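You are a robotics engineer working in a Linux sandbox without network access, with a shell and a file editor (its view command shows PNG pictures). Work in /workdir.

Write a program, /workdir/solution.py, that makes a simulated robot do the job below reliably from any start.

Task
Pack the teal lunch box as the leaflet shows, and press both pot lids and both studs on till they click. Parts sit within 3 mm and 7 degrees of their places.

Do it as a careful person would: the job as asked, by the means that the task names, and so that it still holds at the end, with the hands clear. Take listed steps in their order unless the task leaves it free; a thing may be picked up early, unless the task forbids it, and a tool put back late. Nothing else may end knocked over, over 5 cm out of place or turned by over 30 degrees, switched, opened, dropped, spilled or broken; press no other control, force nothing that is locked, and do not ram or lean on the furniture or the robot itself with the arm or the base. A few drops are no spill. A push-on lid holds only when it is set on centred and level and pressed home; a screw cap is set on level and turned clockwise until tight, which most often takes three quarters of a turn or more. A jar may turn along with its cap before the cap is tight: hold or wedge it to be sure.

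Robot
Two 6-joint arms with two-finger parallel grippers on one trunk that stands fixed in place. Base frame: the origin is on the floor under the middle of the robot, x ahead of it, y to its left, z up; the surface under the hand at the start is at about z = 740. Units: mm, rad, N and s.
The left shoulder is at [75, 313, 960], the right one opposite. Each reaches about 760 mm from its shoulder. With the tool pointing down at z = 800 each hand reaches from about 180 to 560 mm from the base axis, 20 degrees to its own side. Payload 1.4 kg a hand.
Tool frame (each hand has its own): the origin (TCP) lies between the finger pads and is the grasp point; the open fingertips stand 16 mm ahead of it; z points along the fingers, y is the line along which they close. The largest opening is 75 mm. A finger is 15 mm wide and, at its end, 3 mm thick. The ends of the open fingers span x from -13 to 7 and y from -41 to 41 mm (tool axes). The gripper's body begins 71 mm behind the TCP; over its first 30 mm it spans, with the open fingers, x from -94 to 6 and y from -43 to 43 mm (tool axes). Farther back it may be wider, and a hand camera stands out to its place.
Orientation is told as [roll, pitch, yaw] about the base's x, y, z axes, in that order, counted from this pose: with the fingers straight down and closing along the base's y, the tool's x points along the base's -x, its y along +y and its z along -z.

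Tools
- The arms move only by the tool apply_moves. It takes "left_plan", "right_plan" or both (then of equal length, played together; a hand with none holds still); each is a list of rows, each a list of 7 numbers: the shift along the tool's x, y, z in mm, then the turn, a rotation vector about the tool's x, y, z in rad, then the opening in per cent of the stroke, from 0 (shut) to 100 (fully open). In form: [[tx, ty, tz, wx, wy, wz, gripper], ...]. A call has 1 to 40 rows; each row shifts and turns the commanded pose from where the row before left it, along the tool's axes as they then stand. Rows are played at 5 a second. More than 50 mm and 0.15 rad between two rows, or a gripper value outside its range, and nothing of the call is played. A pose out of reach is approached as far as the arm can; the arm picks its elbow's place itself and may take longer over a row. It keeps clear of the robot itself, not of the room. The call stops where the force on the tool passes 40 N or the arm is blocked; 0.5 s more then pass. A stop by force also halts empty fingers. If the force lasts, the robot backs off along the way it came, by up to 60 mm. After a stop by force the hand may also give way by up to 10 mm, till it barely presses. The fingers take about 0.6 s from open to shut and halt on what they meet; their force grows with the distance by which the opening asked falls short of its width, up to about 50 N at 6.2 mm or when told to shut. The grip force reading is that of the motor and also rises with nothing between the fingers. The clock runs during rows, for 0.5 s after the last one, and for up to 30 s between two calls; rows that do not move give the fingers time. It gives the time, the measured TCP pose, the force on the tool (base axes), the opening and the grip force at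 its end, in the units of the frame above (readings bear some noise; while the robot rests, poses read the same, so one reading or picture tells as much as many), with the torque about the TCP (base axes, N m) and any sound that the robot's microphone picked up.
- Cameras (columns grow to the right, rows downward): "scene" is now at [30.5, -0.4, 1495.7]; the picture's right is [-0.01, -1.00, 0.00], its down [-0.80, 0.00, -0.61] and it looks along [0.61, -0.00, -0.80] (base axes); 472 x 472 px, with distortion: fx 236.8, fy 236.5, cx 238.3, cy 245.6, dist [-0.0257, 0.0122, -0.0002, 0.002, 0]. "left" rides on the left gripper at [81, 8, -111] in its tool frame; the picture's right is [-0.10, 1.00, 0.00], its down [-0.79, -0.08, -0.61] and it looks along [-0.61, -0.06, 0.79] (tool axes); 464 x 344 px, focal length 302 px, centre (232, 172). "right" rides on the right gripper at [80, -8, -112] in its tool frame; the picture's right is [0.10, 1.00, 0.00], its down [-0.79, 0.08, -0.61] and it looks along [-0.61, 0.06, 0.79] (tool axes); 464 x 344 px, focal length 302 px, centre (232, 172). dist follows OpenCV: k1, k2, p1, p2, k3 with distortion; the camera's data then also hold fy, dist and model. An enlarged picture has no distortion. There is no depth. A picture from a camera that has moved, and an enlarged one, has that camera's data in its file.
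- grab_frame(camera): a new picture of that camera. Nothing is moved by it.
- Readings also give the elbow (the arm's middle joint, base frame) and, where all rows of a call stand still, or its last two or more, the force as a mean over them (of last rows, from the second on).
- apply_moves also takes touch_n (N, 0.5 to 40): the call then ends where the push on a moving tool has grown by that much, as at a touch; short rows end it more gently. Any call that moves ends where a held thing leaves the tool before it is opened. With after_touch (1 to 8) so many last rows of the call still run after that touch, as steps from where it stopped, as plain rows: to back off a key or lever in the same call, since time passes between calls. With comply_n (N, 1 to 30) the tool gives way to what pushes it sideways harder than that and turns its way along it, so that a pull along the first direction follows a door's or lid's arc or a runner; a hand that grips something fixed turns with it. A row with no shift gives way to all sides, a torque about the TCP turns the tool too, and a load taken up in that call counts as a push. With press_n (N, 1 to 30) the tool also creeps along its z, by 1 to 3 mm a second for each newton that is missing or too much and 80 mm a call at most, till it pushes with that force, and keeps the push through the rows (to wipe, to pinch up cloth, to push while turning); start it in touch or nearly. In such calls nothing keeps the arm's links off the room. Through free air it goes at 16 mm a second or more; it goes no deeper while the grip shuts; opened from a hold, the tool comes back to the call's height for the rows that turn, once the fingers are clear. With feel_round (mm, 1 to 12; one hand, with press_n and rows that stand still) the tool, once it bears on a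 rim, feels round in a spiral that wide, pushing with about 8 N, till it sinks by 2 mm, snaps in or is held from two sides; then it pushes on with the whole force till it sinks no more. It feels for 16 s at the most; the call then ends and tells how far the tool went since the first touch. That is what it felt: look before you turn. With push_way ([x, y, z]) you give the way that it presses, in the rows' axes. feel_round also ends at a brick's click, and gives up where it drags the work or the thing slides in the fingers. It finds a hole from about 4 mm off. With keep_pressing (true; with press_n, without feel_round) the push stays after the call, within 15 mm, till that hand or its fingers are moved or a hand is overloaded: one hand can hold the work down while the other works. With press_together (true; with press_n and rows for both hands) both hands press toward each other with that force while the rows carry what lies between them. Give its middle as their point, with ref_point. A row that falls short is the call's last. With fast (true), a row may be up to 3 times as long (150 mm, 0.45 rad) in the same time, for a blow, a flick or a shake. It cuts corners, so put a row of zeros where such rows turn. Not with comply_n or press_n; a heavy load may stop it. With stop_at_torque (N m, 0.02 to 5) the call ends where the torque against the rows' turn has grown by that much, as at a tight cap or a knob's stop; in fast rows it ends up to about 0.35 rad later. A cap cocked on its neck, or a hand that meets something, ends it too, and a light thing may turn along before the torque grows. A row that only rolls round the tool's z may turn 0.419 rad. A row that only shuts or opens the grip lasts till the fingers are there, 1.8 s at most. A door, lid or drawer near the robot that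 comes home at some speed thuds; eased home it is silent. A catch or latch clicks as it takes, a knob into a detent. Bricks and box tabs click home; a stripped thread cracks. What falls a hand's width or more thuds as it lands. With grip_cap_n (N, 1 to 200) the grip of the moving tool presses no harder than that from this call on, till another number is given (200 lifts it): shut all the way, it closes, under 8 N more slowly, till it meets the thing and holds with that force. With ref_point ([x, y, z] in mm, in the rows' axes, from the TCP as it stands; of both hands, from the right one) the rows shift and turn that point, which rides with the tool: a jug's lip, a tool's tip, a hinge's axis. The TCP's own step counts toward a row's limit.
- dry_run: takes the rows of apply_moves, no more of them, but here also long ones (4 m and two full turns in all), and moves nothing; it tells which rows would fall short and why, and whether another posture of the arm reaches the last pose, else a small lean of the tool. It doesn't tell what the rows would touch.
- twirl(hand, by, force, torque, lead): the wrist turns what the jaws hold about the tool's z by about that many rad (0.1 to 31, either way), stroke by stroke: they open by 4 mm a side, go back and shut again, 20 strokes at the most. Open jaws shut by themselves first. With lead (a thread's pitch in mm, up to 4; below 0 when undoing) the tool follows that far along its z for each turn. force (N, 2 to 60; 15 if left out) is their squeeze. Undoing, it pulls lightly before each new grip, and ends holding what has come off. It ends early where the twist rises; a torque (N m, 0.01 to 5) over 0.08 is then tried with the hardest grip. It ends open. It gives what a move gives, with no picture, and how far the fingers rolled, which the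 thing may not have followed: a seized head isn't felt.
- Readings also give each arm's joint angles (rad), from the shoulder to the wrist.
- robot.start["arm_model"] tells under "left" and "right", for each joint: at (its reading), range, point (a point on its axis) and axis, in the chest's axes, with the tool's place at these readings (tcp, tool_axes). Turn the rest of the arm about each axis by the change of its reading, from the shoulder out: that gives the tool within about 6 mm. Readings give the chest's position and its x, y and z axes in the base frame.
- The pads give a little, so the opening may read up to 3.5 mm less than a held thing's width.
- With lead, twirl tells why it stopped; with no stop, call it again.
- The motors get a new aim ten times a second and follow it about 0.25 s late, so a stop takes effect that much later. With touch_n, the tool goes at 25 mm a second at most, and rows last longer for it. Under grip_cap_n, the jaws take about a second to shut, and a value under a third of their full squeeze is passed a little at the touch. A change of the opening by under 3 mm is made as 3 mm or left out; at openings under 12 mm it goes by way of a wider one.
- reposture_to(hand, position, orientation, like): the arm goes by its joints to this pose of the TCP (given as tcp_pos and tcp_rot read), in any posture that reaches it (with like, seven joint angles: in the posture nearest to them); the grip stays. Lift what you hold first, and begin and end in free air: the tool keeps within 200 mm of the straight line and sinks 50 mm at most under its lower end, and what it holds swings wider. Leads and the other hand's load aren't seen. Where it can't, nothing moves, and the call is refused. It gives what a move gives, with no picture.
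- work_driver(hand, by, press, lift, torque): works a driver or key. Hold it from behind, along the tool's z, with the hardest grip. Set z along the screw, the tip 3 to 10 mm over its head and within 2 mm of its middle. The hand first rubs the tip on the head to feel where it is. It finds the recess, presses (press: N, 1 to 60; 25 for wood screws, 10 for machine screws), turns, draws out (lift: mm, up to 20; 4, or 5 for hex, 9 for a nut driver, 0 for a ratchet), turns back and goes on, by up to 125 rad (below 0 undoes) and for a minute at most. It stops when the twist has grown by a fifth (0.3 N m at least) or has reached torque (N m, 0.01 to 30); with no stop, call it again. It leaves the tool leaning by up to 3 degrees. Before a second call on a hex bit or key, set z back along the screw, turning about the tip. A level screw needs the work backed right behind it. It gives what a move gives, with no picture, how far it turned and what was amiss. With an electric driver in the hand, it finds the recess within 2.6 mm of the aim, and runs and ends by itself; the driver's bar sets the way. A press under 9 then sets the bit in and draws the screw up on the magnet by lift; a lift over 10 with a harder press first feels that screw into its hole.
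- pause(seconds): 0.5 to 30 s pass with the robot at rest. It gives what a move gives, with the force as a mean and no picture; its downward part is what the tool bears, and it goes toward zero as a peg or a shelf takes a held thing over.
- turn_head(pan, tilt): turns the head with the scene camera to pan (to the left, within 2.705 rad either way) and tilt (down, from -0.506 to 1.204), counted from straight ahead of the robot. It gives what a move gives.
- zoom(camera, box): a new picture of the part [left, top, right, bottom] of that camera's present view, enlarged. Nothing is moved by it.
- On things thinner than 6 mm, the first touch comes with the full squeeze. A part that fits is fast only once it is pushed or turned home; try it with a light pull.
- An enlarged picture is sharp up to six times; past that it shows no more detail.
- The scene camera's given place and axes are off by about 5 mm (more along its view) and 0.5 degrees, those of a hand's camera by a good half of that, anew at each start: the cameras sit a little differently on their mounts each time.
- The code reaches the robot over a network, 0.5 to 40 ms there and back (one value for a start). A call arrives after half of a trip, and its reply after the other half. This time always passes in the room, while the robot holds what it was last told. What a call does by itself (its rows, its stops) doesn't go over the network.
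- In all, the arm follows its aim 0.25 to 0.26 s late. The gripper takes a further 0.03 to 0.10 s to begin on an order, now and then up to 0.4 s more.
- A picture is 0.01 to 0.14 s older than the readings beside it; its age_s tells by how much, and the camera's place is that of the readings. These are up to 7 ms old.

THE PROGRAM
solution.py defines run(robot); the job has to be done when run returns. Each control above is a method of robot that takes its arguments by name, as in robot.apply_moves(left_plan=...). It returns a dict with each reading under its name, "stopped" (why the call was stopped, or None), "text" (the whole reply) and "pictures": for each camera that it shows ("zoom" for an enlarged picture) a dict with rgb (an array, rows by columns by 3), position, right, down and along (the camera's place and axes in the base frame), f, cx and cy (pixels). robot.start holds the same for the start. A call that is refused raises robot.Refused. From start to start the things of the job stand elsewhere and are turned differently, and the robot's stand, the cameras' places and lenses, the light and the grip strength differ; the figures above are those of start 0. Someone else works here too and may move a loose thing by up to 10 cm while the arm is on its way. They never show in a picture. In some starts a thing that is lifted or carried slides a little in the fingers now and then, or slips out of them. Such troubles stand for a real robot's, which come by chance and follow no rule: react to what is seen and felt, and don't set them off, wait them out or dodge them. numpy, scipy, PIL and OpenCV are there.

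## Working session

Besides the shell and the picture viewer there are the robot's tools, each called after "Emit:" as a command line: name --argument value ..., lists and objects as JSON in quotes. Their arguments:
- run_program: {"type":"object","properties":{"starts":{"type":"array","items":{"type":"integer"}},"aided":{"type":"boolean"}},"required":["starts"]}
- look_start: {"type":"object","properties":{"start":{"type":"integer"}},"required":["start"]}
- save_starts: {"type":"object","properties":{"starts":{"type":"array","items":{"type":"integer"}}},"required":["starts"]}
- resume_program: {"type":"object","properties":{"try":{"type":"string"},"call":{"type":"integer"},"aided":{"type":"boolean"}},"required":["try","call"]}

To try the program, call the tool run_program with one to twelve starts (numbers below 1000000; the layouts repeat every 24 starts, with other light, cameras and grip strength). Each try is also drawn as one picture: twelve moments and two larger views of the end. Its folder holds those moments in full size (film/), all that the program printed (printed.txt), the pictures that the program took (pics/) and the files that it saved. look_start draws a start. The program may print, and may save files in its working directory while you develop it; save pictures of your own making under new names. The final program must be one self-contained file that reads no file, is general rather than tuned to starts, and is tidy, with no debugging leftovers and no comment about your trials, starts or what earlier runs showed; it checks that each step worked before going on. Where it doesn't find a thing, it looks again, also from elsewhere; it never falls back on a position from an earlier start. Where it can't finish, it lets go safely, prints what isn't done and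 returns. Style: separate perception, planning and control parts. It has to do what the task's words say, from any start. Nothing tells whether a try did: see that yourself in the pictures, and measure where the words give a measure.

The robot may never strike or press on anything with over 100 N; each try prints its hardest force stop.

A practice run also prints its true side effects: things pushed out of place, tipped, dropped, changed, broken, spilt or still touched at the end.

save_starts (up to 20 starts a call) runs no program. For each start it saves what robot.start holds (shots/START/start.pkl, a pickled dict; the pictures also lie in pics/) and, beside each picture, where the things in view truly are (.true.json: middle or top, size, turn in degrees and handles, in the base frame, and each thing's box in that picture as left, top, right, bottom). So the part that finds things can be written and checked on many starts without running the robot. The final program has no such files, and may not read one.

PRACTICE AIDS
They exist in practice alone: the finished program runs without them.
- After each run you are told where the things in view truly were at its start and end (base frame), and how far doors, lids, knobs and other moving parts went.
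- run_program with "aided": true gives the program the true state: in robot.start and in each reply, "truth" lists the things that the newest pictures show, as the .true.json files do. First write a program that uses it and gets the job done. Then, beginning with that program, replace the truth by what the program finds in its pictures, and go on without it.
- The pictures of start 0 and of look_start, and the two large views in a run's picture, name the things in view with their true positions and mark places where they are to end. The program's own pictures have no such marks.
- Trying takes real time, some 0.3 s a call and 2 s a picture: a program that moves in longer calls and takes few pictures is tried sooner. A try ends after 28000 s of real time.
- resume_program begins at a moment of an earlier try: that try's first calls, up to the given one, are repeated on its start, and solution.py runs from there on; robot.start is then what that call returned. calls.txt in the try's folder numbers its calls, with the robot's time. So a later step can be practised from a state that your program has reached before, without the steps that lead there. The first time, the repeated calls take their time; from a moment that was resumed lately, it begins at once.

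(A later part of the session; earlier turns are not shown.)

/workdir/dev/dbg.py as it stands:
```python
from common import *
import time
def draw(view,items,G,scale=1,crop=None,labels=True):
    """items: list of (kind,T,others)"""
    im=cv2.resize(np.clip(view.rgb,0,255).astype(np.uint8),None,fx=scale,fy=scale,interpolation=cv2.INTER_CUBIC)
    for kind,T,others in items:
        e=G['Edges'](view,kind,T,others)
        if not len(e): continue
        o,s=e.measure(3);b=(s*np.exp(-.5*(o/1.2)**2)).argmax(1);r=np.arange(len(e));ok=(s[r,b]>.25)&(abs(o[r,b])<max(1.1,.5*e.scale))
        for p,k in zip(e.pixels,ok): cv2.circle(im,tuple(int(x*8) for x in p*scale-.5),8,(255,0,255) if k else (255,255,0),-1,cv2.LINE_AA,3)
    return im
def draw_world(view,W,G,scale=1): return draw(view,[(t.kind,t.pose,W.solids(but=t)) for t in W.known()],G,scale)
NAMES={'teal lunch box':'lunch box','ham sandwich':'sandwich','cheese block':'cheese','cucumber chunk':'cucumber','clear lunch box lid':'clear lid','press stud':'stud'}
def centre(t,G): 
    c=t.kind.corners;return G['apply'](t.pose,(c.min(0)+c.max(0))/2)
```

```bash
cd /workdir; cat src/f_eyes.py dev/tail.py dev/sum.sh
```

```text
# ----------------------------------------------------------------------------------------------
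# Perception: taking pictures and learning from them
# ----------------------------------------------------------------------------------------------

PINCH = 9.0  # how far ahead of the TCP the pads bear
HELD = spread_of((1.5, 0.6, 1.5), (2, 3, 2))  # about the pads, in the tool's axes
SLID = spread_of((4, 1, 4), (3, 10, 3))


class Eyes:
    def __init__(self, robot, world):
        self.robot, self.world = robot, world
        self.head = Mount(spread_of((0.01, 0.01, 8), (0.6, 0.6, 0.001)))  # its other errors merely shift the frame
        self.tints = {camera: [] for camera in ("scene", *HANDS)}
        self.overview, self.last = None, None  # the scene camera's plain view, and the newest near view
        self.fits = {}  # of the things in that view
        self.missed = set()  # things that a hand's picture should have shown, since the last survey
        self.unclear = set()  # things that were missed though they had not moved

    def view(self, camera, picture, mount):
        """A picture with its colours balanced and its camera placed."""
        rgb, tints = picture["rgb"], self.tints[camera]
        tint = table_tint(rgb[:, rgb.shape[1] // 4:-rgb.shape[1] // 4] if camera == "scene" else rgb)
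        tints += [] if tint is None else [tint]
        gain = TABLE_TINT / np.median(tints, axis=0) if tints else 1.0
        view = View(np.float32(rgb * gain), picture["f"], np.array([picture["cx"], picture["cy"]]),
                    mount.camera(mount.state))
        view.screen(robot_solids([PLATFORM]))
        return view

    def face_table(self):
        self.robot.turn_head(pan=0.0, tilt=1.0)
        picture = self.robot.grab_frame(camera="scene")["pictures"]["scene"]
        self.overview = View(picture["rgb"], picture["f"], np.array([picture["cx"], picture["cy"]]), given_pose(picture))

    def enlarged(self, points, times):
        """One picture of the scene camera, enlarged so many times, that takes in all the points."""
        side = len(self.overview.rgb)
        pixels, size = self.overview.project(points)[0].clip(0, side), int(side / times)
        starts = []
        for low, high in zip(pixels.min(axis=0), pixels.max(axis=0)):
            count = max(int(np.ceil((high - low - 8) / (size - 8))), 1)
            firsts = np.linspace(low, high - size, count) if count > 1 else np.array([(low + high - size) / 2])
            starts.append([int(first) for first in firsts.clip(0, side - size)])
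        picture = stitch([self.robot.zoom(camera="scene", box=[u, v, u + size, v + size])["pictures"]["zoom"]
                          for v in starts[1] for u in starts[0]])
        self.head.given = given_pose(picture)
        return self.view("scene", picture, self.head)

    def survey(self):
        """Check all places from above, and search for what is lost. The arms must be out of the way."""
        world, view = self.world, self.enlarged(block((140, 780), (-620, 720), (TABLE, TABLE + 50)), 3.75)
        if not world.known():
            world.search(view, world.fixtures, spread_of((0, 0, 8), 0.6))
            for thing in world.known():
                thing.pose, thing.spread = thing.kind.standing(levelled(thing.pose), TABLE), LYING_FLAT
        for thing in world.known():
            thing.spread = thing.spread + 2 * JOGGED
        for thing, fit in world.follow(view, self.head, world.known()).items():
            if fit.count > 25 and fit.quality < 0.3:
                thing.lose(thing.pose)
        self.unclear |= self.missed & set(world.known())
        self.missed = set()
        world.search(view, world.lost())

    def inspect(self, thing):
        """Look closely from above at a thing, or at the box if it is there. Gives the things that are borne out."""
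        box = self.world.box
        subject = box if box.pose is not None and gap(box.pose, thing.pose)[0] < box.kind.radius + 10 else thing
        return self.learn(self.enlarged(apply(subject.pose, subject.kind.corners), 5.6), self.head)

    def look(self, arm, gauge=False, partner=None, grip=True):
        """Learn from a hand's picture, in which a partner's hand may show. Gives the things that it bears out."""
        mount = arm.mount
        picture = self.robot.grab_frame(camera=arm.hand)["pictures"][arm.hand]
        mount.arrive(mount.kinematics.joints(given_pose(picture) @ inverse(arm.given_eye)))
        view = self.view(arm.hand, picture, mount)
        if gauge:
            self.gauge(view, mount)
        tool, seen = view.pose @ inverse(mount.eye), set()
        view.screen(robot_solids([PALM, *fingers(arm.gape)], tool))
        if partner is not None:
            view.screen(robot_solids([PALM, CAMERA, *fingers(partner.gape)], partner.pose))
        if arm.load is not None:
            seen |= {arm.load} if grip and self.follow_load(view, tool, arm.load, arm.width) else set()
            view.screen(placed_solids(arm.load.kind, tool @ arm.load.grip))
        return seen | self.learn(view, mount)

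    def learn(self, view, mount):
        fits = self.world.follow(view, mount, self.in_sight(view))
        self.missed |= {thing for thing, fit in fits.items() if fit.count > 70 and fit.quality < 0.2} - self.unclear
        self.last, self.fits = view, fits
        return {thing for thing, fit in fits.items() if fit.sound}

    def in_sight(self, view):
        """The known things that are near and in a picture, the best landmarks first."""
        def nearness(thing):
            pixels, _ = view.project(view.in_front(apply(thing.pose, thing.kind.corners)))
            inside = (len(pixels) and (pixels.max(axis=0) > 20).all()
                      and (pixels.min(axis=0) < np.array(view.rgb.shape[1::-1]) - 20).all())
            return np.linalg.norm(thing.pose[:3, 3] - view.eye) - thing.kind.radius if inside else np.inf

        near = sorted((thing for thing in self.world.known() if nearness(thing) < view.focal), key=nearness)[:9]
        return sorted(near, key=lambda thing: thing is not self.world.box)

    def gauge(self, view, mount):
        """Refine the camera's place on the tool from the outline of the open fingers."""
        alone = View(view.rgb, view.focal, view.centre, mount.eye)
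        alone.screen(robot_solids([PALM, *fingers(STROKE, (7, 8, 10))]))
        fit = best_fit(alone, FINGERTIPS, np.eye(4), mount.eye_spread, [], 6)
        if fit.quality > 0.4:
            mount.eye = inverse(fit.pose) @ mount.eye
            mount.eye_spread = np.linalg.inv(np.linalg.inv(mount.eye_spread) + 0.1 * fit.information)
            view.pose = mount.camera(mount.state)

    def follow_load(self, view, tool, thing, opening):
        """Refine how a thing sits in the fingers. Tells whether it is seen there."""
        kind, expected, pinch = thing.kind, tool @ thing.grip, apply(tool, PINCH * EZ)
        if kind.soft:
            kind = kind.squashed(thing.grip[1, :3], np.clip((opening + 0.3) / thing.width, 0.7, 1))
        A = lever(expected[:3, 3] - pinch) @ block_diag(tool[:3, :3], tool[:3, :3])
        down, others = np.r_[tool[:3, 1] * tool[2, 1] - EZ, 0, 0, 0], self.world.solids()  # the way it would slide
        spread, slack = A @ (thing.spread + 0.03 * HELD) @ A.T, A @ SLID @ A.T + 50 * np.outer(down, down)
        fit = best_fit(view, kind, expected, A @ HELD @ A.T, others, 3)
        if fit.quality < 0.7:
            slid = best_fit(view, kind, nudged(expected, 5 * down), slack, others, 16)
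            gripped = (np.abs(apply(inverse(slid.pose), pinch)) < np.array(kind.size) / 2 + 6).all()
            if gripped and slid.sound and slid.support > fit.support + 0.12 * fit.count:
                fit, spread = slid, spread + slack
        if fit.quality < 0.35:
            return False
        T, after, misfit = blended(expected, spread, fit)
        if misfit > 20:
            T, after, _ = blended(expected, spread + slack, fit)
        thing.grip, thing.spread = inverse(tool) @ T, np.linalg.solve(A, np.linalg.solve(A, after).T)
        return True


def blended(expected, spread, fit):
    """The pose and spread that agree best with a prior and a fit, and how far those disagree.

    The errors of an outline's points are not independent, and are larger where few of them are borne out.
    """
    trust, stiffness = 0.003 + 0.05 * window(fit.quality, 0.85, 1, 0.45) ** 2, np.linalg.inv(spread)
    offset, after = difference(expected, fit.pose), np.linalg.inv(trust * fit.information + stiffness)
    step = after @ (trust * fit.pull + stiffness @ offset)
    return nudged(fit.pose, step), after, offset @ stiffness @ (offset - step)


# ---- development only ----
import pickle, time, base64, traceback, re, zlib
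np.set_printoptions(precision=1, suppress=True, linewidth=200)
TRACE, CALLS, LOOKS, CHECKS = [], [], {}, {}
JOB = None
def say(*a): TRACE.append(' '.join(map(str, a)))
def short(t):
    same = [u for u in JOB.world.things if u.kind.name == t.kind.name]
    return ''.join(w[:3] for w in t.kind.name.split()) + (str(same.index(t)) if len(same) > 1 else '')
class Spy:
    def __init__(s, robot, n=0): s.robot, s.n, s.start, s.Refused, s.t, s.truth = robot, n, robot.start, robot.Refused, 0, None
    def __getattr__(s, name):
        def call(**kw):
            r = getattr(s.robot, name)(**kw); s.n += 1
            d = {k: v for k, v in r.items() if k != 'pictures'}
            d.update(call=name, kw=kw, n=s.n, pictures={c: {k: v for k, v in p.items() if k != 'rgb'} for c, p in r.get('pictures', {}).items()})
            if r.get('pictures'): s.truth = r.get('truth')
            CALLS.append(d); s.t = r.get('time', s.t)
            if name == 'apply_moves':
                h = 'left' if 'left_plan' in kw else 'right'; o = {k: v for k, v in kw.items() if not k.endswith('_plan') and k != 'push_way'}
                extra = [l for l in r['text'].split('\n') if l.strip() and not re.match(r'(time|left|right|chest|head pan|.*stops so far)', l) and l != r['stopped']]
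                if o or extra or r['stopped']: say(f'   #{s.n} {r["time"]}s', o, 'w', r[h + '_gripper_width'], 'g', r[h + '_grasp_force'], 'F', r[h + '_ft_force'], 'STOP ' + r['stopped'] if r['stopped'] else '', ' | '.join(extra)[:420])
            return r
        return call
def snapshot(j):
    T = j.world.things
    return pickle.loads(pickle.dumps(dict(things=[{k: v for k, v in vars(t).items() if k != 'kind'} for t in T],
        mounts={h: {k: v for k, v in vars(a.mount).items() if k != 'kinematics'} for h, a in j.arms.items()},
        arms={h: {**{k: v for k, v in vars(a).items() if k not in ('robot', 'mount', 'load')}, 'load': None if a.load is None else T.index(a.load)} for h, a in j.arms.items()},
        over=None if j.eyes.overview is None else (j.eyes.overview.rgb.shape, j.eyes.overview.focal, j.eyes.overview.centre, j.eyes.overview.pose), leeway=list(j.leeway.values()),
        unclear=[T.index(t) for t in j.eyes.unclear], head=vars(j.eyes.head), tints=j.eyes.tints, done={LEAFLET.index(s): T.index(t) for s, t in j.done.items() if t in T},
        start={**{k: v for k, v in j.robot.start.items() if k.endswith(('_tcp_pos', '_tcp_rot', '_width'))}, 'pictures': {c: {k: v for k, v in p.items() if k != 'rgb'} for c, p in j.robot.start['pictures'].items()}})))
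def restore(robot, S):
    global JOB
    S = pickle.loads(pickle.dumps(S)); robot.start = {**S['start'], 'left_ft_force': [0, 0, 0], 'right_ft_force': [0, 0, 0]}; JOB = j = Job(robot); T = j.world.things
    for t, d in zip(T, S['things']): vars(t).update(d)
    for h, a in j.arms.items():
        vars(a.mount).update(S['mounts'][h]); vars(a).update(S['arms'][h]); a.load = None if a.load is None else T[a.load]
    vars(j.eyes.head).update(S['head']); j.eyes.tints = S['tints']; j.done = {LEAFLET[s]: T[t] for s, t in S['done'].items()}
    if S.get('over'): j.eyes.overview = View(np.zeros(S['over'][0], np.uint8), *S['over'][1:])
    j.leeway.update(zip(LEAFLET, S.get('leeway', [])))
    for t, d in zip(T, S['things']):
        if t.grip is not None and 'taken' in d: t.spread = HELD
    j.eyes.unclear = {T[k] for k in S.get('unclear', [])}; j.world.assemble()
    return j
def wrap(cls, name):
    def deco(f):
        old = getattr(cls, name); setattr(cls, name, lambda self, *a, **k: f(old, self, *a, **k))
    return deco
def deg(d): return np.r_[d[:3], np.degrees(d[3:])]
@wrap(World, 'follow')
def _(old, w, view, mount, things):
    before = {t: t.pose for t in things}; c = mount.camera(mount.state); fits = old(w, view, mount, things)
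    TRACE[-1] += ' cam%.1f/%.1f ' % gap(view.pose, c) + ' '.join(f'{short(t)}:{f.quality * 100:.0f}' + (f'n{f.count}' if f.quality < .5 else '') + ('d%.0f' % gap(t.pose, before[t])[0] if gap(t.pose, before[t])[0] > 1.5 else '') for t, f in fits.items() if f.count >= 10)
    return fits
@wrap(Eyes, 'follow_load')
def _(old, e, view, tool, thing, w):
    g = thing.grip; FITS.clear(); r = old(e, view, tool, thing, w); TRACE[-1] += f' held[{r} {"/".join(FITS)} {deg(difference(thing.grip, g))}]'; return r
FITS = []; _best = best_fit
def best_fit(*a): f = _best(*a); FITS.append('%.0f' % (f.quality * 100)); return f
@wrap(Eyes, 'look')
def _(old, e, arm, *a, **k):
    n = e.robot.n + 1; LOOKS[n] = dict(state=snapshot(JOB), hand=arm.hand, k={x: getattr(y, 'hand', y) for x, y in k.items()}); say(f'  look#{n} {arm.hand[0]}'); t = time.process_time(); i = len(TRACE) - 1
    r = old(e, arm, *a, **k); LOOKS[n]['after'] = snapshot(JOB)
    if time.process_time() - t > 1: TRACE[i] += ' (%.1fs)' % (time.process_time() - t)
    if arm.load is not None: TRACE[i] += error(arm.load, arm.pose @ arm.load.grip)
    return r
NAMES = {'teal lunch box': 'lunch box', 'ham sandwich': 'sandwich', 'cheese block': 'cheese', 'cucumber chunk': 'cucumber', 'clear lunch box lid': 'clear lid', 'press stud': 'stud'}
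BOXTRUE = [None]
def middle(t, T): c = (BOX if t is JOB.world.box else t.kind).corners; return apply(T, (c.min(0) + c.max(0)) / 2)
def error(t, T):
    """estimate minus truth, both from the box's middle, in the base's axes"""
    truth = getattr(JOB.robot, 'truth', None)
    if not isinstance(truth, list) or T is None or JOB.world.box.pose is None: return ''
    box = [u for u in truth if u['name'] == 'teal lunch box']; BOXTRUE[0] = box[0] if box else BOXTRUE[0]
    same = [u for u in truth if NAMES.get(u['name'], u['name']) == t.kind.name]
    if not same or BOXTRUE[0] is None: return ''
    rel = middle(t, T) - middle(JOB.world.box, JOB.world.box.pose); u = min(same, key=lambda u: np.linalg.norm(rel - np.array(u['centre']) + BOXTRUE[0]['centre']))
    return f' ERR{rel - np.array(u["centre"]) + BOXTRUE[0]["centre"]} tilt {slant(T):.0f}/{u["tilt"]}'
@wrap(Eyes, 'inspect')
def _(old, e, thing):
    n = e.robot.n + 1; LOOKS[n] = dict(state=snapshot(JOB), hand='scene', thing=e.world.things.index(thing)); say(f'  inspect#{n}'); r = old(e, thing); TRACE[-1] += error(thing, thing.pose); return r
@wrap(Job, 'review')
def _(old, j):
    say('== review'); r = old(j)
    for t in j.world.known():
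        if t.kind.soft: s = min((s for s in LEAFLET if s.kind is t.kind), key=lambda s: gap(j.goal(s), t.pose)[0]); TRACE[-1] += f' | {short(t)} {(inverse(j.goal(s)) @ t.pose)[:2, 3]}'
    return r
@wrap(Eyes, 'survey')
def _(old, e):
    n = e.robot.n + 1; LOOKS[n] = dict(state=snapshot(JOB), hand='scene'); say(f'  survey#{n}'); t = time.process_time(); r = old(e); LOOKS[n]['after'] = snapshot(JOB)
    say('   lost:', [short(t) for t in e.world.lost()], '%.1fs' % (time.process_time() - t)); return r
@wrap(World, 'search')
def _(old, w, view, things, *a, **k):
    lost = [t for t in things if t.pose is None]; old(w, view, things, *a, **k)
    if 0 < len(lost) < 4: say('   search', [(short(t), None if t.pose is None else t.pose[:3, 3].round()) for t in lost])
@wrap(Job, 'carry')
def _(old, j, seat):
    CHECKS[j.robot.n] = snapshot(j); say(f'== {LEAFLET.index(seat)} {seat} @{j.robot.n} t={j.robot.t}'); save(); return old(j, seat)
@wrap(Job, 'take')
def _(old, j, arm, thing, leg):
    say(f'  take {short(thing)} {arm.hand} at {thing.pose[:3, 3].round()} w{leg.width:.0f} lean{np.degrees(np.arccos(-(thing.pose @ leg.grasp)[2, 2])):.0f} skew{leg.skew}/{leg.swing} cost{leg.cost:.1f}', '' if leg.direct else 'VIA')
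    return old(j, arm, thing, leg)
@wrap(Job, 'put_in')
def _(old, j, arm, seat, turned):
    thing = arm.load; r = old(j, arm, seat, turned)
    if r and thing.pose is not None: G = thing.kind.likest(j.goal(seat), thing.pose); B = inverse(j.world.box.pose); say('  sits', j.sits(thing, seat), deg(difference(B @ thing.pose, B @ G)))
    return r
@wrap(Job, 'scout')
def _(old, j, things):
    if any(t.pose is None for t in things): say('  SCOUT', [short(t) for t in things if t.pose is None])
    return old(j, things)
@wrap(Trouble, '__init__')
def _(old, t, *a): say('  TROUBLE', *a); old(t, *a)
@wrap(Arm, 'settle')
def _(old, a, T, tol, **k):
    n = a.robot.n; r = old(a, T, tol, **k)
    if a.robot.n - n > 2 or a.miss(T) > tol: say(f'   settle x{a.robot.n - n} miss {a.miss(T):.1f}/{tol}')
    return r
@wrap(Arm, 'press')
def _(old, a, T):
    say('   press'); a.watch = T; r = old(a, T); a.watch = None; TRACE[-1] += f' -> {r}'; return r
@wrap(Arm, 'insert')
def _(old, a, T, *p):
    n = len(CALLS); say('   insert'); a.watch = T; r = old(a, T, *p); a.watch = None; TRACE[-1] += f' -> {r}'; return r
@wrap(Job, 'place')
def _(old, j, a, target):
    say('   place'); i = len(TRACE) - 1; r = old(j, a, target)
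    say(f'   -> {r} lag', a.lag(target()).mean(0)); return r
@wrap(Arm, 'lower')
def _(old, a, *p):
    r = old(a, *p); TRACE[-1] += '' if r else ' X'; return r
@wrap(Planner, 'change_of_grip')
def _(old, p, *a):
    r = old(p, *a); say('  stopover', None if r[0] is None else r[0][:3, 3].round(), '' if r[1] is None else f'HANDOVER w{r[1].width:.0f} cost{r[1].cost:.1f}'); return r
@wrap(Arm, 'move')
def _(old, a, *p, **k):
    r = old(a, *p, **k); T = getattr(a, 'watch', None)
    if T is not None:
        P = a.lowest(T).mean(0); d = apply(a.pose, P) - apply(T, P)
        TRACE[-1] += ' %.0f>%.1f(%.1f,%.1f)F%.0f' % (a.height(T) + (a.aim - a.reading)[2, 3], a.height(T), d[0], d[1], r[a.hand + '_ft_force'][2])
    return r
def save():
    open('trace.txt', 'w').write('\n'.join(TRACE) + '\n'); pickle.dump(dict(calls=CALLS, looks=LOOKS, checks=CHECKS), open('log.pkl', 'wb'))
@wrap(Job, 'prepare')
def _(old, j):
    r = old(j)
    if r and EXTRA:
        arm = j.use('left'); T = shift(680, j.world.box.pose[1, 3] + 25, 905) @ spin(EY, -66) @ pose(DOWN); j.travel(arm, T); arm.move([T]); j.robot.grab_frame(camera='left')
        for v in (20, 70, 120):
            for u in (90, 160, 230, 300): j.robot.zoom(camera='left', box=[u, v, u + 78, v + 58])
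    return r
def run(robot):
    global JOB
    spy = Spy(robot, RESUME[0] if RESUME else 0)
    try:
        if RESUME: job = restore(spy, pickle.loads(zlib.decompress(base64.b64decode(RESUME[1]))))
        else: JOB = job = Job(spy)
        if RESUME: job.prepare = lambda: True
        unpack = job.world.unpack; job.world.unpack = lambda t: unpack(t) if t in job.world.things else None
        if UPTO < 14 or ONLY or RESUME and len(job.done) > 13: job.review = lambda: True
        job.done.update({s: Thing(s.kind) for k, s in enumerate(LEAFLET) if s not in job.done and (k >= UPTO or ONLY and k not in ONLY)})
        old = job.persist; job.ATTEMPTS = 4; failed = []
        def persist(step, *a):
            if a and a[0] in failed: job.done[a[0]] = Thing(a[0].kind, packed=a[0].pose)
            r = old(step, *a)
            if not r and a and len(failed) < 3: say('GIVE UP', a[0]); failed.append(a[0]); print('GAVE UP', a[0]); old(job.retire); job.done[a[0]] = Thing(a[0].kind, packed=a[0].pose); return True
            return r
        job.persist = persist
        if not job.do(): say('END NOT DONE'); print('Not done:', [str(s) for s in LEAFLET if s not in job.done])
    except Exception as e:
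        say('END', traceback.format_exc()[-900:]); print('Not done:', repr(e))
    finally:
        say('time', spy.t, 'cpu', round(time.process_time())); save()
#!/bin/bash
# sum.sh RUN... : one line per carry
for r in "$@"; do echo "#### $r"; python3 - $r <<'P'
import sys,re
out=[]
for l in open(f'/workdir/runs/{sys.argv[1]}/trace.txt'):
    l=l.rstrip()
    if l.startswith('=='): out.append('\n'+re.sub(r'^== | t=.*','',l)+':')
    elif l.startswith('  take'): m=re.search(r'(left|right) at (\[.*\]) (w\d+) lean(\d+) skew(\S+) cost(\S+) ?(VIA)?',l);out.append(f" {m[1][0]} {m[3]} L{m[4]}"+('' if m[5]=='0/0' else ' s'+m[5])+(' VIA' if m[7] else ''))
    elif l.startswith('   insert'): out.append(' X'*l.count(' X')+('' if 'True' in l[-6:] else ' insFAIL'))
    elif l.startswith('   press') or 'heard' in l and '>' in l:
        F=re.findall(r'F(-?\d+)',l)
        if 'heard' in l: out.append(f' snapF{F[0]}')
        if l.endswith('False'): out.append(' NOSNAP '+' '.join(F))
    elif l.startswith('  sits'): v=[float(x) for x in re.findall(r'-?\d+\.\d*',l)];out.append(f" {'ok' if 'True' in l else 'OFF'}({v[0]},{v[1]}"+(f',z{v[2]}' if abs(v[2])>.6 else '')+(f',a{max(map(abs,v[3:]))}' if max(map(abs,v[3:]))>1.5 else '')+')')
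    elif l.startswith('  inspect') and '|' in l: out.append(' '+l[l.index('|'):])
    elif re.search('TROUBLE|GIVE|SCOUT|HANDOVER|search|END|^time|thud|Error|lost: \\[.[a-z]',l): out.append(' {'+l.strip()[:150]+'}')
    elif 'held[False' in l: out.append(' heldFalse#'+re.search(r'#(\d+)',l)[1])
    elif 'held[True' in l:
        v=[float(x) for x in re.findall(r'-?\d+\.\d*',re.search(r'held\[True \S+ \[(.*?)\]',l)[1])]
        if max(map(abs,v))>4: out.append(' slid#'+re.search(r'#(\d+)',l)[1]+str(v).replace(' ',''))
print(''.join(out).strip().replace('\n',' ## '))
P
done
```

```bash
cd /workdir; cat src/e_world.py; cat dev/rp.py | head -70
```

```text
# ----------------------------------------------------------------------------------------------
# Perception: where the things and the cameras are
# ----------------------------------------------------------------------------------------------

def spread_of(shifts, turns):
    """A covariance of nudges from deviations in mm and degrees, each one number or three."""
    return np.diag(np.r_[np.ones(3) * shifts, np.ones(3) * np.radians(turns)] ** 2)


def lever(arm):
    """How a nudge about one point moves a pose that lies at arm from it."""
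    A = np.eye(6)
    A[:3, 3:] = np.cross(arm, np.eye(3))
    return A


def slant(T):
    """By how many degrees a pose is off having one of its axes upright."""
    return np.degrees(np.arccos(min(np.abs(T[2, :3]).max(), 1.0)))


def levelled(T):
    """T turned the least so that one of its axes is upright."""
    axis = T[:3, np.abs(T[2, :3]).argmax()]
    return pose(turn_onto(axis * np.sign(axis[2]), EZ) @ T[:3, :3], T[:3, 3])


LYING_FLAT = spread_of((5, 5, 0.05), (0.03, 0.03, 8))  # the box and the boards tell where the table's top is
LET_GO = spread_of((1.5, 1.5, 0.4), (0.6, 0.6, 2.5))
LYING_LEVEL = spread_of((5, 5, 0.3), (0.3, 0.3, 8))
LYING_ANYHOW = spread_of((5, 5, 3), 10)
OFFERED = spread_of(4, 2)
SEATED = spread_of((2, 2, 0.4), (3, 3, 2))
JOGGED = spread_of((1, 1, 0.005), (0.003, 0.003, 0.7))  # what may happen to a thing between two looks


class Mount:
    """What is known of the errors in a camera's given place: their mean and their covariance."""

    def __init__(self, spread, state=np.zeros(6)):
        self.state, self.spread = self.untaught = state, spread
        self.given = np.eye(4)

    def forget(self):
        self.state, self.spread = self.untaught

    def camera(self, state):
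        return nudged(self.given, state)

    def jacobian(self, state):
        here = self.camera(state)
        return np.array([difference(self.camera(state + 1e-5 * e), here) / 1e-5 for e in np.eye(len(state))]).T


class ArmMount(Mount):
    """How an arm's true pose differs from its readings.

    The state has six numbers each for the joints' zeros, their give under load, the place of the arm's base,
    and a remainder at the tool that changes from place to place.
    """

    REMAINDER = spread_of(0.8, 0.25)

    def __init__(self, hand, eye):
        zeros, give = np.array([0.02, 0.02, 0.03, 0.06, 0.06, 0.06]), np.array([1e-4, 0.001, 0.003, 0.01, 0.015, 1e-4])
        super().__init__(block_diag(np.diag(zeros ** 2), np.diag(give ** 2), spread_of(10, 0.4), self.REMAINDER),
                         np.r_[0, 0.01, -0.03, 0, 0, 0, 0, 0, 0.008, 0.013, 0.048, np.zeros(13)])
        self.kinematics, self.eye, self.q = Kinematics(hand), eye, np.zeros(6)  # eye: the camera's pose on the tool
        self.eye_spread = spread_of(3.0, 0.3)

    def errors(self, state, q):
        return state[:6] + state[6:12] * self.kinematics.torques(q)

    def frame(self, state):
        return nudged(pose(p=self.kinematics.base), state[12:18]) @ pose(p=-self.kinematics.base)

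    def tool(self, q, state=None):
        """The tool's true pose when the joints read q."""
        state = self.state if state is None else state
        return nudged(self.frame(state) @ self.kinematics.chain(q + self.errors(state, q))[0], state[18:])

    def joints(self, T):
        """What the joints read when the tool is truly at T."""
        q = self.kinematics.joints(inverse(self.frame(self.state)) @ nudged(T, -self.state[18:]))
        return q - self.errors(self.state, q - self.errors(self.state, q))

    def reading(self, T):
        """The pose that the robot reports when the tool is truly at T, or as near to it as the joints allow."""
        return self.kinematics.chain(self.joints(T).clip(Kinematics.LOW + 0.02, Kinematics.HIGH - 0.02))[0]

    def ease(self, poses):
        q = self.kinematics.joints(inverse(self.frame(self.state)) @ poses)
        return np.minimum(self.kinematics.ease(q - self.errors(self.state, HOME)), self.kinematics.ease(q) + 0.4)

    def camera(self, state):
        return self.tool(self.q, state) @ self.eye

    def jacobian(self, state):
        T, points, axes = self.kinematics.chain(self.q + self.errors(state, self.q))
        eye = apply(T, self.eye[:3, 3])
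        joints = np.c_[np.cross(axes, eye - points), axes].T
        return np.hstack([joints, joints * self.kinematics.torques(self.q),
                          lever(eye - self.kinematics.base), lever(eye - T[:3, 3])])

    def arrive(self, q):
        """Take a new posture; the farther it is from the last, the less of the remainder holds."""
        distance, angle = gap(self.tool(q), self.tool(self.q))
        kept = np.exp(-(distance / 150) ** 2 - (angle / 30) ** 2 - 0.005)
        fade = np.r_[np.ones(18), np.full(6, kept)]
        self.q, self.state, self.spread = q, self.state * fade, self.spread * np.outer(fade, fade)
        self.spread[18:, 18:] += (1 - kept ** 2) * self.REMAINDER


@dataclass(eq=False)
class Thing:
    kind: Kind
    pose: np.ndarray = None  # None while its place is not known
    spread: np.ndarray = None  # of its pose; while it is held, of its grip about the pads
    packed: np.ndarray = None  # its pose in the box, once it counts as a part of that
    grip: np.ndarray = None  # its pose in the tool, while it is held
    width: float = 0.0  # between the fingers
    clicked: bool = False  # heard to snap home
    spot: np.ndarray = None  # on the table, where it was lost

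    def __str__(self):
        return self.kind.name

    def lose(self, near):
        self.spot, self.pose, self.grip = np.r_[near[:2, 3], TABLE + 15], None, None


class Guess(NamedTuple):
    pose: np.ndarray
    spread: np.ndarray
    credit: float = 0.0  # how much worse it may fit than a pose that nothing speaks for


@dataclass(eq=False)
class Sighting:
    thing: Thing
    fit: Fit
    camera: np.ndarray  # the camera's pose that the fit took for granted


def reconcile(mount, sightings):
    """The mount's state and spread, and the pose and spread of each sighted thing, that agree best."""
    state, stiffness = mount.state, np.linalg.inv(mount.spread)
    priors = [s.thing.spread + JOGGED for s in sightings]
    for last in (False, False, True):
        camera, J = mount.camera(state), mount.jacobian(state)
        normal, slope, terms = stiffness.copy(), stiffness @ (state - mount.state), []
        for s, prior in zip(sightings, priors):
            seen = camera @ inverse(s.camera) @ s.fit.pose
            ray = seen[:3, 3] - camera[:3, 3]
            slack = prior + spread_of(0.15, 0.15) + np.outer(*[np.r_[0.003 * ray, 0, 0, 0]] * 2)
            gain = np.linalg.inv(np.eye(6) + s.fit.information @ slack)
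            B, W = lever(ray) @ J, gain @ s.fit.information
            force = W @ difference(seen, s.thing.pose) + gain @ s.fit.pull
            normal, slope = normal + B.T @ W @ B, slope + B.T @ force
            terms.append((B, W, force, slack))
        spread = np.linalg.inv(normal)
        step = -spread @ slope
        state, places = state + step, []
        for k, (B, W, force, slack) in enumerate(terms):
            prior, force = priors[k], force + W @ B @ step
            carried = prior @ W @ B
            places.append((nudged(sightings[k].thing.pose, prior @ force),
                           prior - prior @ W @ prior + carried @ spread @ carried.T))
            if force @ slack @ force > 30 and not last:  # too far off to be an error of measurement: it has moved
                priors[k] = prior + LYING_FLAT
    return state, spread, places


class World:
    """All things of the job, and the means to find them in a picture and to follow them."""

    COUNTS = ((BOX, 1), (FOOD_BOARD, 1), (LID_BOARD, 1), (CLEAR_LID, 1), (ICE_PACK, 1), (DIVIDER, 3),
              (RED_POT, 1), (YELLOW_POT, 1), (RED_LID, 1), (YELLOW_LID, 1), (FLAPJACK, 1), (CUCUMBER, 1),
              (SANDWICH, 2), (CHEESE, 1), (STUD, 2))

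    def __init__(self):
        self.things = [Thing(kind) for kind, count in self.COUNTS for _ in range(count)]
        self.box, self.boards, self.fixtures = self.things[0], self.things[1:3], self.things[:3]

    def loose(self, kind=None):
        """The things, or those of a kind, that are neither packed nor held."""
        return [thing for thing in self.things
                if thing.packed is None and thing.grip is None and kind in (None, thing.kind)]

    def known(self, but=None):
        return [thing for thing in self.loose() if thing.pose is not None and thing is not but]

    def lost(self):
        return [thing for thing in self.loose() if thing.pose is None]

    def forget(self):
        for thing in self.things:
            thing.pose = None

    def pack(self, thing):
        """From now on the thing is seen and avoided as a part of the box."""
        thing.packed = inverse(self.box.pose) @ thing.pose
        self.assemble()

    def unpack(self, thing):
        thing.pose, thing.spread, thing.packed = self.box.pose @ thing.packed, LET_GO, None
        self.assemble()

    def assemble(self):
        self.box.kind = BOX.joined([(thing.kind, thing.packed) for thing in self.things if thing.packed is not None])

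    def solids(self, but=None):
        return [item for thing in self.known(but) for item in placed_solids(thing.kind, thing.pose)]

    @property
    def middle(self):
        """The point of the table that lies midway between the boards, as far as that is known."""
        places = [thing.pose[:2, 3] + offset for thing, offset in zip(self.fixtures, ((25, 0), (0, -315), (0, 315)))
                  if thing.pose is not None]
        return np.r_[np.median(places, axis=0) if places else (510, 50), 0]

    def ground(self, point, margin=0.0):
        """The height of the table, the board or the box's floor at a point."""
        for thing, height in ((self.box, FLOOR), *((board, BOARD) for board in self.boards)):
            if thing.pose is not None:
                if (np.abs(apply(inverse(thing.pose), point)[:2]) < np.array(thing.kind.size[:2]) / 2 + margin).all():
                    return TABLE + height
        return TABLE

    def follow(self, view, mount, things):
        """Refine the things' places and the camera's from a picture. Gives the fit of each thing."""
        sightings, fits, state, spread = [], {}, mount.state, mount.spread
        for thing in things:
            view.pose = mount.camera(state)
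            A = lever(thing.pose[:3, 3] - view.eye) @ mount.jacobian(state)
            doubt = thing.spread + 4 * JOGGED + A @ spread @ A.T
            tries = int(np.clip(np.sqrt(np.trace(doubt[:3, :3])) - 3, 2, 40))
            others = self.solids(but=thing)
            fit = best_fit(view, thing.kind, thing.pose, doubt, others, tries)
            if fit.count > 50 and fit.quality < 0.6 and thing not in self.boards:
                pushed = best_fit(view, thing.kind, thing.pose, doubt + LYING_FLAT, others, 6)
                if pushed.sound and pushed.support > fit.support + 0.12 * fit.count:
                    fit, thing.spread = pushed, thing.spread + LYING_FLAT
            fits[thing] = fit
            if fit.sound:
                sightings.append(Sighting(thing, fit, view.pose))
                state, spread, places = reconcile(mount, sightings)
        if sightings:
            mount.state, mount.spread = state, spread
            for sighting, place in zip(sightings, places):
                sighting.thing.pose, sighting.thing.spread = place
        view.pose = mount.camera(state)
        return fits

    def search(self, view, things, doubt=np.zeros((6, 6)), hints=()):
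        """Look all over a picture for those of the things that are lost; the clearest are settled first."""
        size = view.rgb.shape[1::-1]
        spots = view.at_level(np.mgrid[3:size[0]:6, 3:size[1]:6].T, TABLE + 15)
        hidden = (first_met(view, view.screens, spots.reshape(-1, 3))[1] < 1).reshape(spots.shape[:2])
        masks = [cv2.resize(np.float32(mask), size) > 0.5 for mask in (self.on_table(spots, 40), hidden)]
        guesses = {}
        for needed in (0.8, 0.62, 0.5):
            for thing in things:
                if thing.pose is None:
                    if thing.kind not in guesses:
                        guesses[thing.kind] = [*hints, *self.guesses(view, thing, *masks)]
                    self.seek(view, thing, guesses[thing.kind], needed, doubt)

    def guesses(self, view, thing, region, hidden):
        """Poses worth trying for a lost thing."""
        for other in self.known():
            if other not in self.fixtures or thing in self.fixtures:
                hidden = hidden | (silhouette(view, other.kind, other.pose, region.shape) > 0)
        evidence = np.where(hidden, 0.4, region * likeness(cv2.GaussianBlur(view.rgb, (0, 0), 0.7), thing.kind.colours))
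        ground = (lambda _: TABLE) if thing in self.fixtures else self.ground
        found = [Guess(T, LYING_LEVEL) for _, T in likely_poses(view, thing.kind, np.float32(evidence), ground)
                 if self.on_table(T[:3, 3])]
        return [Guess(board.pose @ seat, SEATED, 0.25) for board in self.boards if board.pose is not None
                for meant, seat in board.kind.seats if meant is thing.kind] + found[:4 + 6 * len(self.loose(thing.kind))]

    def seek(self, view, thing, guesses, needed, doubt):
        kind, others, best, tries = thing.kind, self.solids(), needed, 0 if needed > 0.7 else 4
        for guess, spread, credit in guesses:
            if self.overlaps(kind, guess, True):
                continue
            fit = best_fit(view, kind, guess, spread + doubt, others, tries)
            score = fit.quality + credit * (fit.quality > 0.45)
            steps = [self.ground(guess[:3, 3], way * kind.radius) for way in (-1, 1)]
            if thing not in self.fixtures and spread is LYING_LEVEL and 0.15 < fit.quality < 0.95:
                askew = best_fit(view, kind, kind.standing(guess, np.mean(steps)), LYING_ANYHOW + doubt, others, tries)
                handicap = 0.05 if steps[0] < steps[1] and slant(askew.pose) > 5 else 0.25
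                if askew.quality - handicap > score or self.overlaps(kind, fit.pose, False):
                    fit, spread, score = askew, LYING_ANYHOW, askew.quality - 0.03
                    fit.pose = self.grounded(kind, fit.pose, view.eye)
            if score > best and not self.overlaps(kind, fit.pose, spread is not LYING_LEVEL):
                best, thing.pose = score, fit.pose
                thing.spread = np.linalg.inv(np.linalg.inv(spread) + 0.05 * fit.information)
            if best > 0.92 and thing not in self.fixtures:
                break

    def grounded(self, kind, T, eye):
        """T moved along the line of sight till the thing's lowest corner rests on what is under it."""
        lowest, ray = min(apply(T, kind.corners), key=lambda corner: corner[2]), unit(T[:3, 3] - eye)
        return shift(*ray * np.clip((self.ground(lowest, -2.0) - lowest[2]) / ray[2], -12, 12)) @ T

    def on_table(self, points, margin=0.0):
        half = 680 if self.box.pose is None else 600
        return (np.abs(points[..., 0] - 440) < 310 + margin) & (np.abs(points[..., 1] - self.middle[1]) < half + margin)

    def overlaps(self, kind, T, but_boards):
        """Whether a thing in that pose would be well inside another."""
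        middle = kind.corners.mean(axis=0)
        core = apply(T, middle + np.vstack([share * (kind.corners - middle) for share in (0, 0.4, 0.75)]))
        return any(solid.distance(apply(inverse(other.pose), core)).min() < -1.0 for other in self.known()
                   if not (but_boards and other in self.boards) for solid, _ in other.kind.solids)


def table_tint(rgb):
    """The colour of the table in a picture that shows much of it, or None."""
    pixels = np.float32(rgb[::4, ::4])
    hue, saturation, value = cv2.split(cv2.cvtColor(pixels / 255, cv2.COLOR_RGB2HSV))
    wooden = (hue > 15) & (hue < 46) & (saturation > 0.27) & (saturation < 0.68) & (value > 0.3)
    return np.median(pixels[wooden], axis=0) if wooden.mean() > 0.08 else None


def given_pose(picture):
    R = Rotation.from_matrix(np.array([picture["right"], picture["down"], picture["along"]]).T).as_matrix()
    return pose(R, picture["position"])


def stitch(tiles):
    """One picture from enlarged parts of a camera's view."""
    focal = tiles[0]["f"]
    low = np.min([-np.array([t["cx"], t["cy"]]) / t["f"] for t in tiles], axis=0) * focal
    high = np.max([(t["rgb"].shape[1::-1] - np.array([t["cx"], t["cy"]])) / t["f"] for t in tiles], axis=0) * focal
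    size = tuple(np.int32(high - low))
    total = np.zeros((size[1], size[0], 4), np.float32)
    for tile in tiles:
        scale, (rows, columns) = focal / tile["f"], tile["rgb"].shape[:2]
        weight = np.outer(*(np.minimum(np.arange(n), np.arange(n)[::-1]).clip(0.01, 30) for n in (rows, columns)))
        layer = np.float32(np.dstack([tile["rgb"], np.ones((rows, columns))]) * weight[..., None])
        M = np.c_[np.eye(2) * scale, (0.5 - np.array([tile["cx"], tile["cy"]])) * scale - low - 0.5]
        total += cv2.warpAffine(layer, M, size)
    return {**tiles[0], "rgb": total[..., :3] / (total[..., 3:] + 1e-9), "cx": -low[0], "cy": -low[1]}


"""replay tools: rp.py RUN n n ... [redo] -> overlay of looks in tmp/a.png"""
from dbg import *
load_src(*[os.path.basename(f)[:-3] for f in sorted(glob.glob('/workdir/src/[a-z]_*.py'))],g=globals())
exec(open('/workdir/dev/tail.py').read())
class Run:
    def __init__(s,name):
        s.dir='/workdir/runs/'+name;s.log=pickle.load(open(s.dir+'/log.pkl','rb'));s.calls={c['n']:c for c in s.log['calls']};s.looks=s.log['looks']
        s.files=sorted(f for f in glob.glob(s.dir+'/pics/*.png') if not os.path.basename(f).startswith('000'))
        ns=[n for n,c in s.calls.items() if c['pictures']];s.file=dict(zip(ns,s.files[-len(ns):]))
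    def reply(s,n):
        c=dict(s.calls[n]);c['pictures']={k:{**p,'rgb':cv2.imread(s.file[n])[:,:,::-1].copy()} for k,p in c['pictures'].items()};return c
    def job(s,n,which='state'):
        class Fake:
            Refused=RuntimeError;start=None;t=0;truth=None
            def __getattr__(f,name):
                def call(**kw): f.n+=1;r=s.reply(f.n);f.truth=r.get('truth');return r
                return call
        f=Fake();f.n=n-1
        return restore(f,s.looks[n][which] if n in s.looks and which!='check' else s.log['checks'][n])
    def redo(s,n):
        j=s.job(n);h=s.looks[n]['hand']
        if 'thing' in s.looks[n]: j.eyes.inspect(j.world.things[s.looks[n]['thing']]);v=j.eyes.last
        elif h=='scene':
            got=[];old=j.eyes.enlarged;j.eyes.enlarged=lambda *a: got.append(old(*a)) or got[-1];j.eyes.survey();v=got[0]
        else: j.eyes.look(j.arms[h],**{x:j.arms.get(y,y) for x,y in s.looks[n]['k'].items()});v=j.eyes.last
        return j,v
    def overlay(s,n,scale=1):
        j,v=s.redo(n);h=s.looks[n]['hand'];W=j.world;items=[(t.kind,t.pose,W.solids(but=t)) for t in W.known()]
        im=draw(v,items,globals(),scale)
        if h!='scene':
            a=j.arms[h];tool=v.pose@inverse(a.mount.eye)
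            if a.load is not None or s.looks[n]['k'].get('gauge'):
                v2=View(im.astype(np.float32) if scale==1 else cv2.resize(im,None,fx=1/scale,fy=1/scale,interpolation=cv2.INTER_AREA).astype(np.float32),v.focal,v.centre,v.pose);v2.rgb=v.rgb
                if a.load is not None: v2.in_the_way=v.in_the_way[:-len(a.load.kind.solids)];it=(a.load.kind,tool@a.load.grip,W.solids())
                else: it=(FINGERTIPS,tool,[])
                i2=draw(v2,[it],globals(),scale);base=draw(v2,[],globals(),scale);m=(i2!=base).any(2);im[m]=i2[m]
        return im
if __name__=='__main__':
    R=Run(sys.argv[1]);ns=[int(a) for a in sys.argv[2:] if a.isdigit()];o=dict(a.split('=') for a in sys.argv[2:] if '=' in a)
    show([R.reply(n)['pictures'].popitem()[1]['rgb'] if 'raw' in sys.argv else R.overlay(n,int(o.get('s',1))) for n in ns],cols=int(o.get('c',3)),labels=ns)
    if 'v' in sys.argv: print('\n'.join(TRACE))
```

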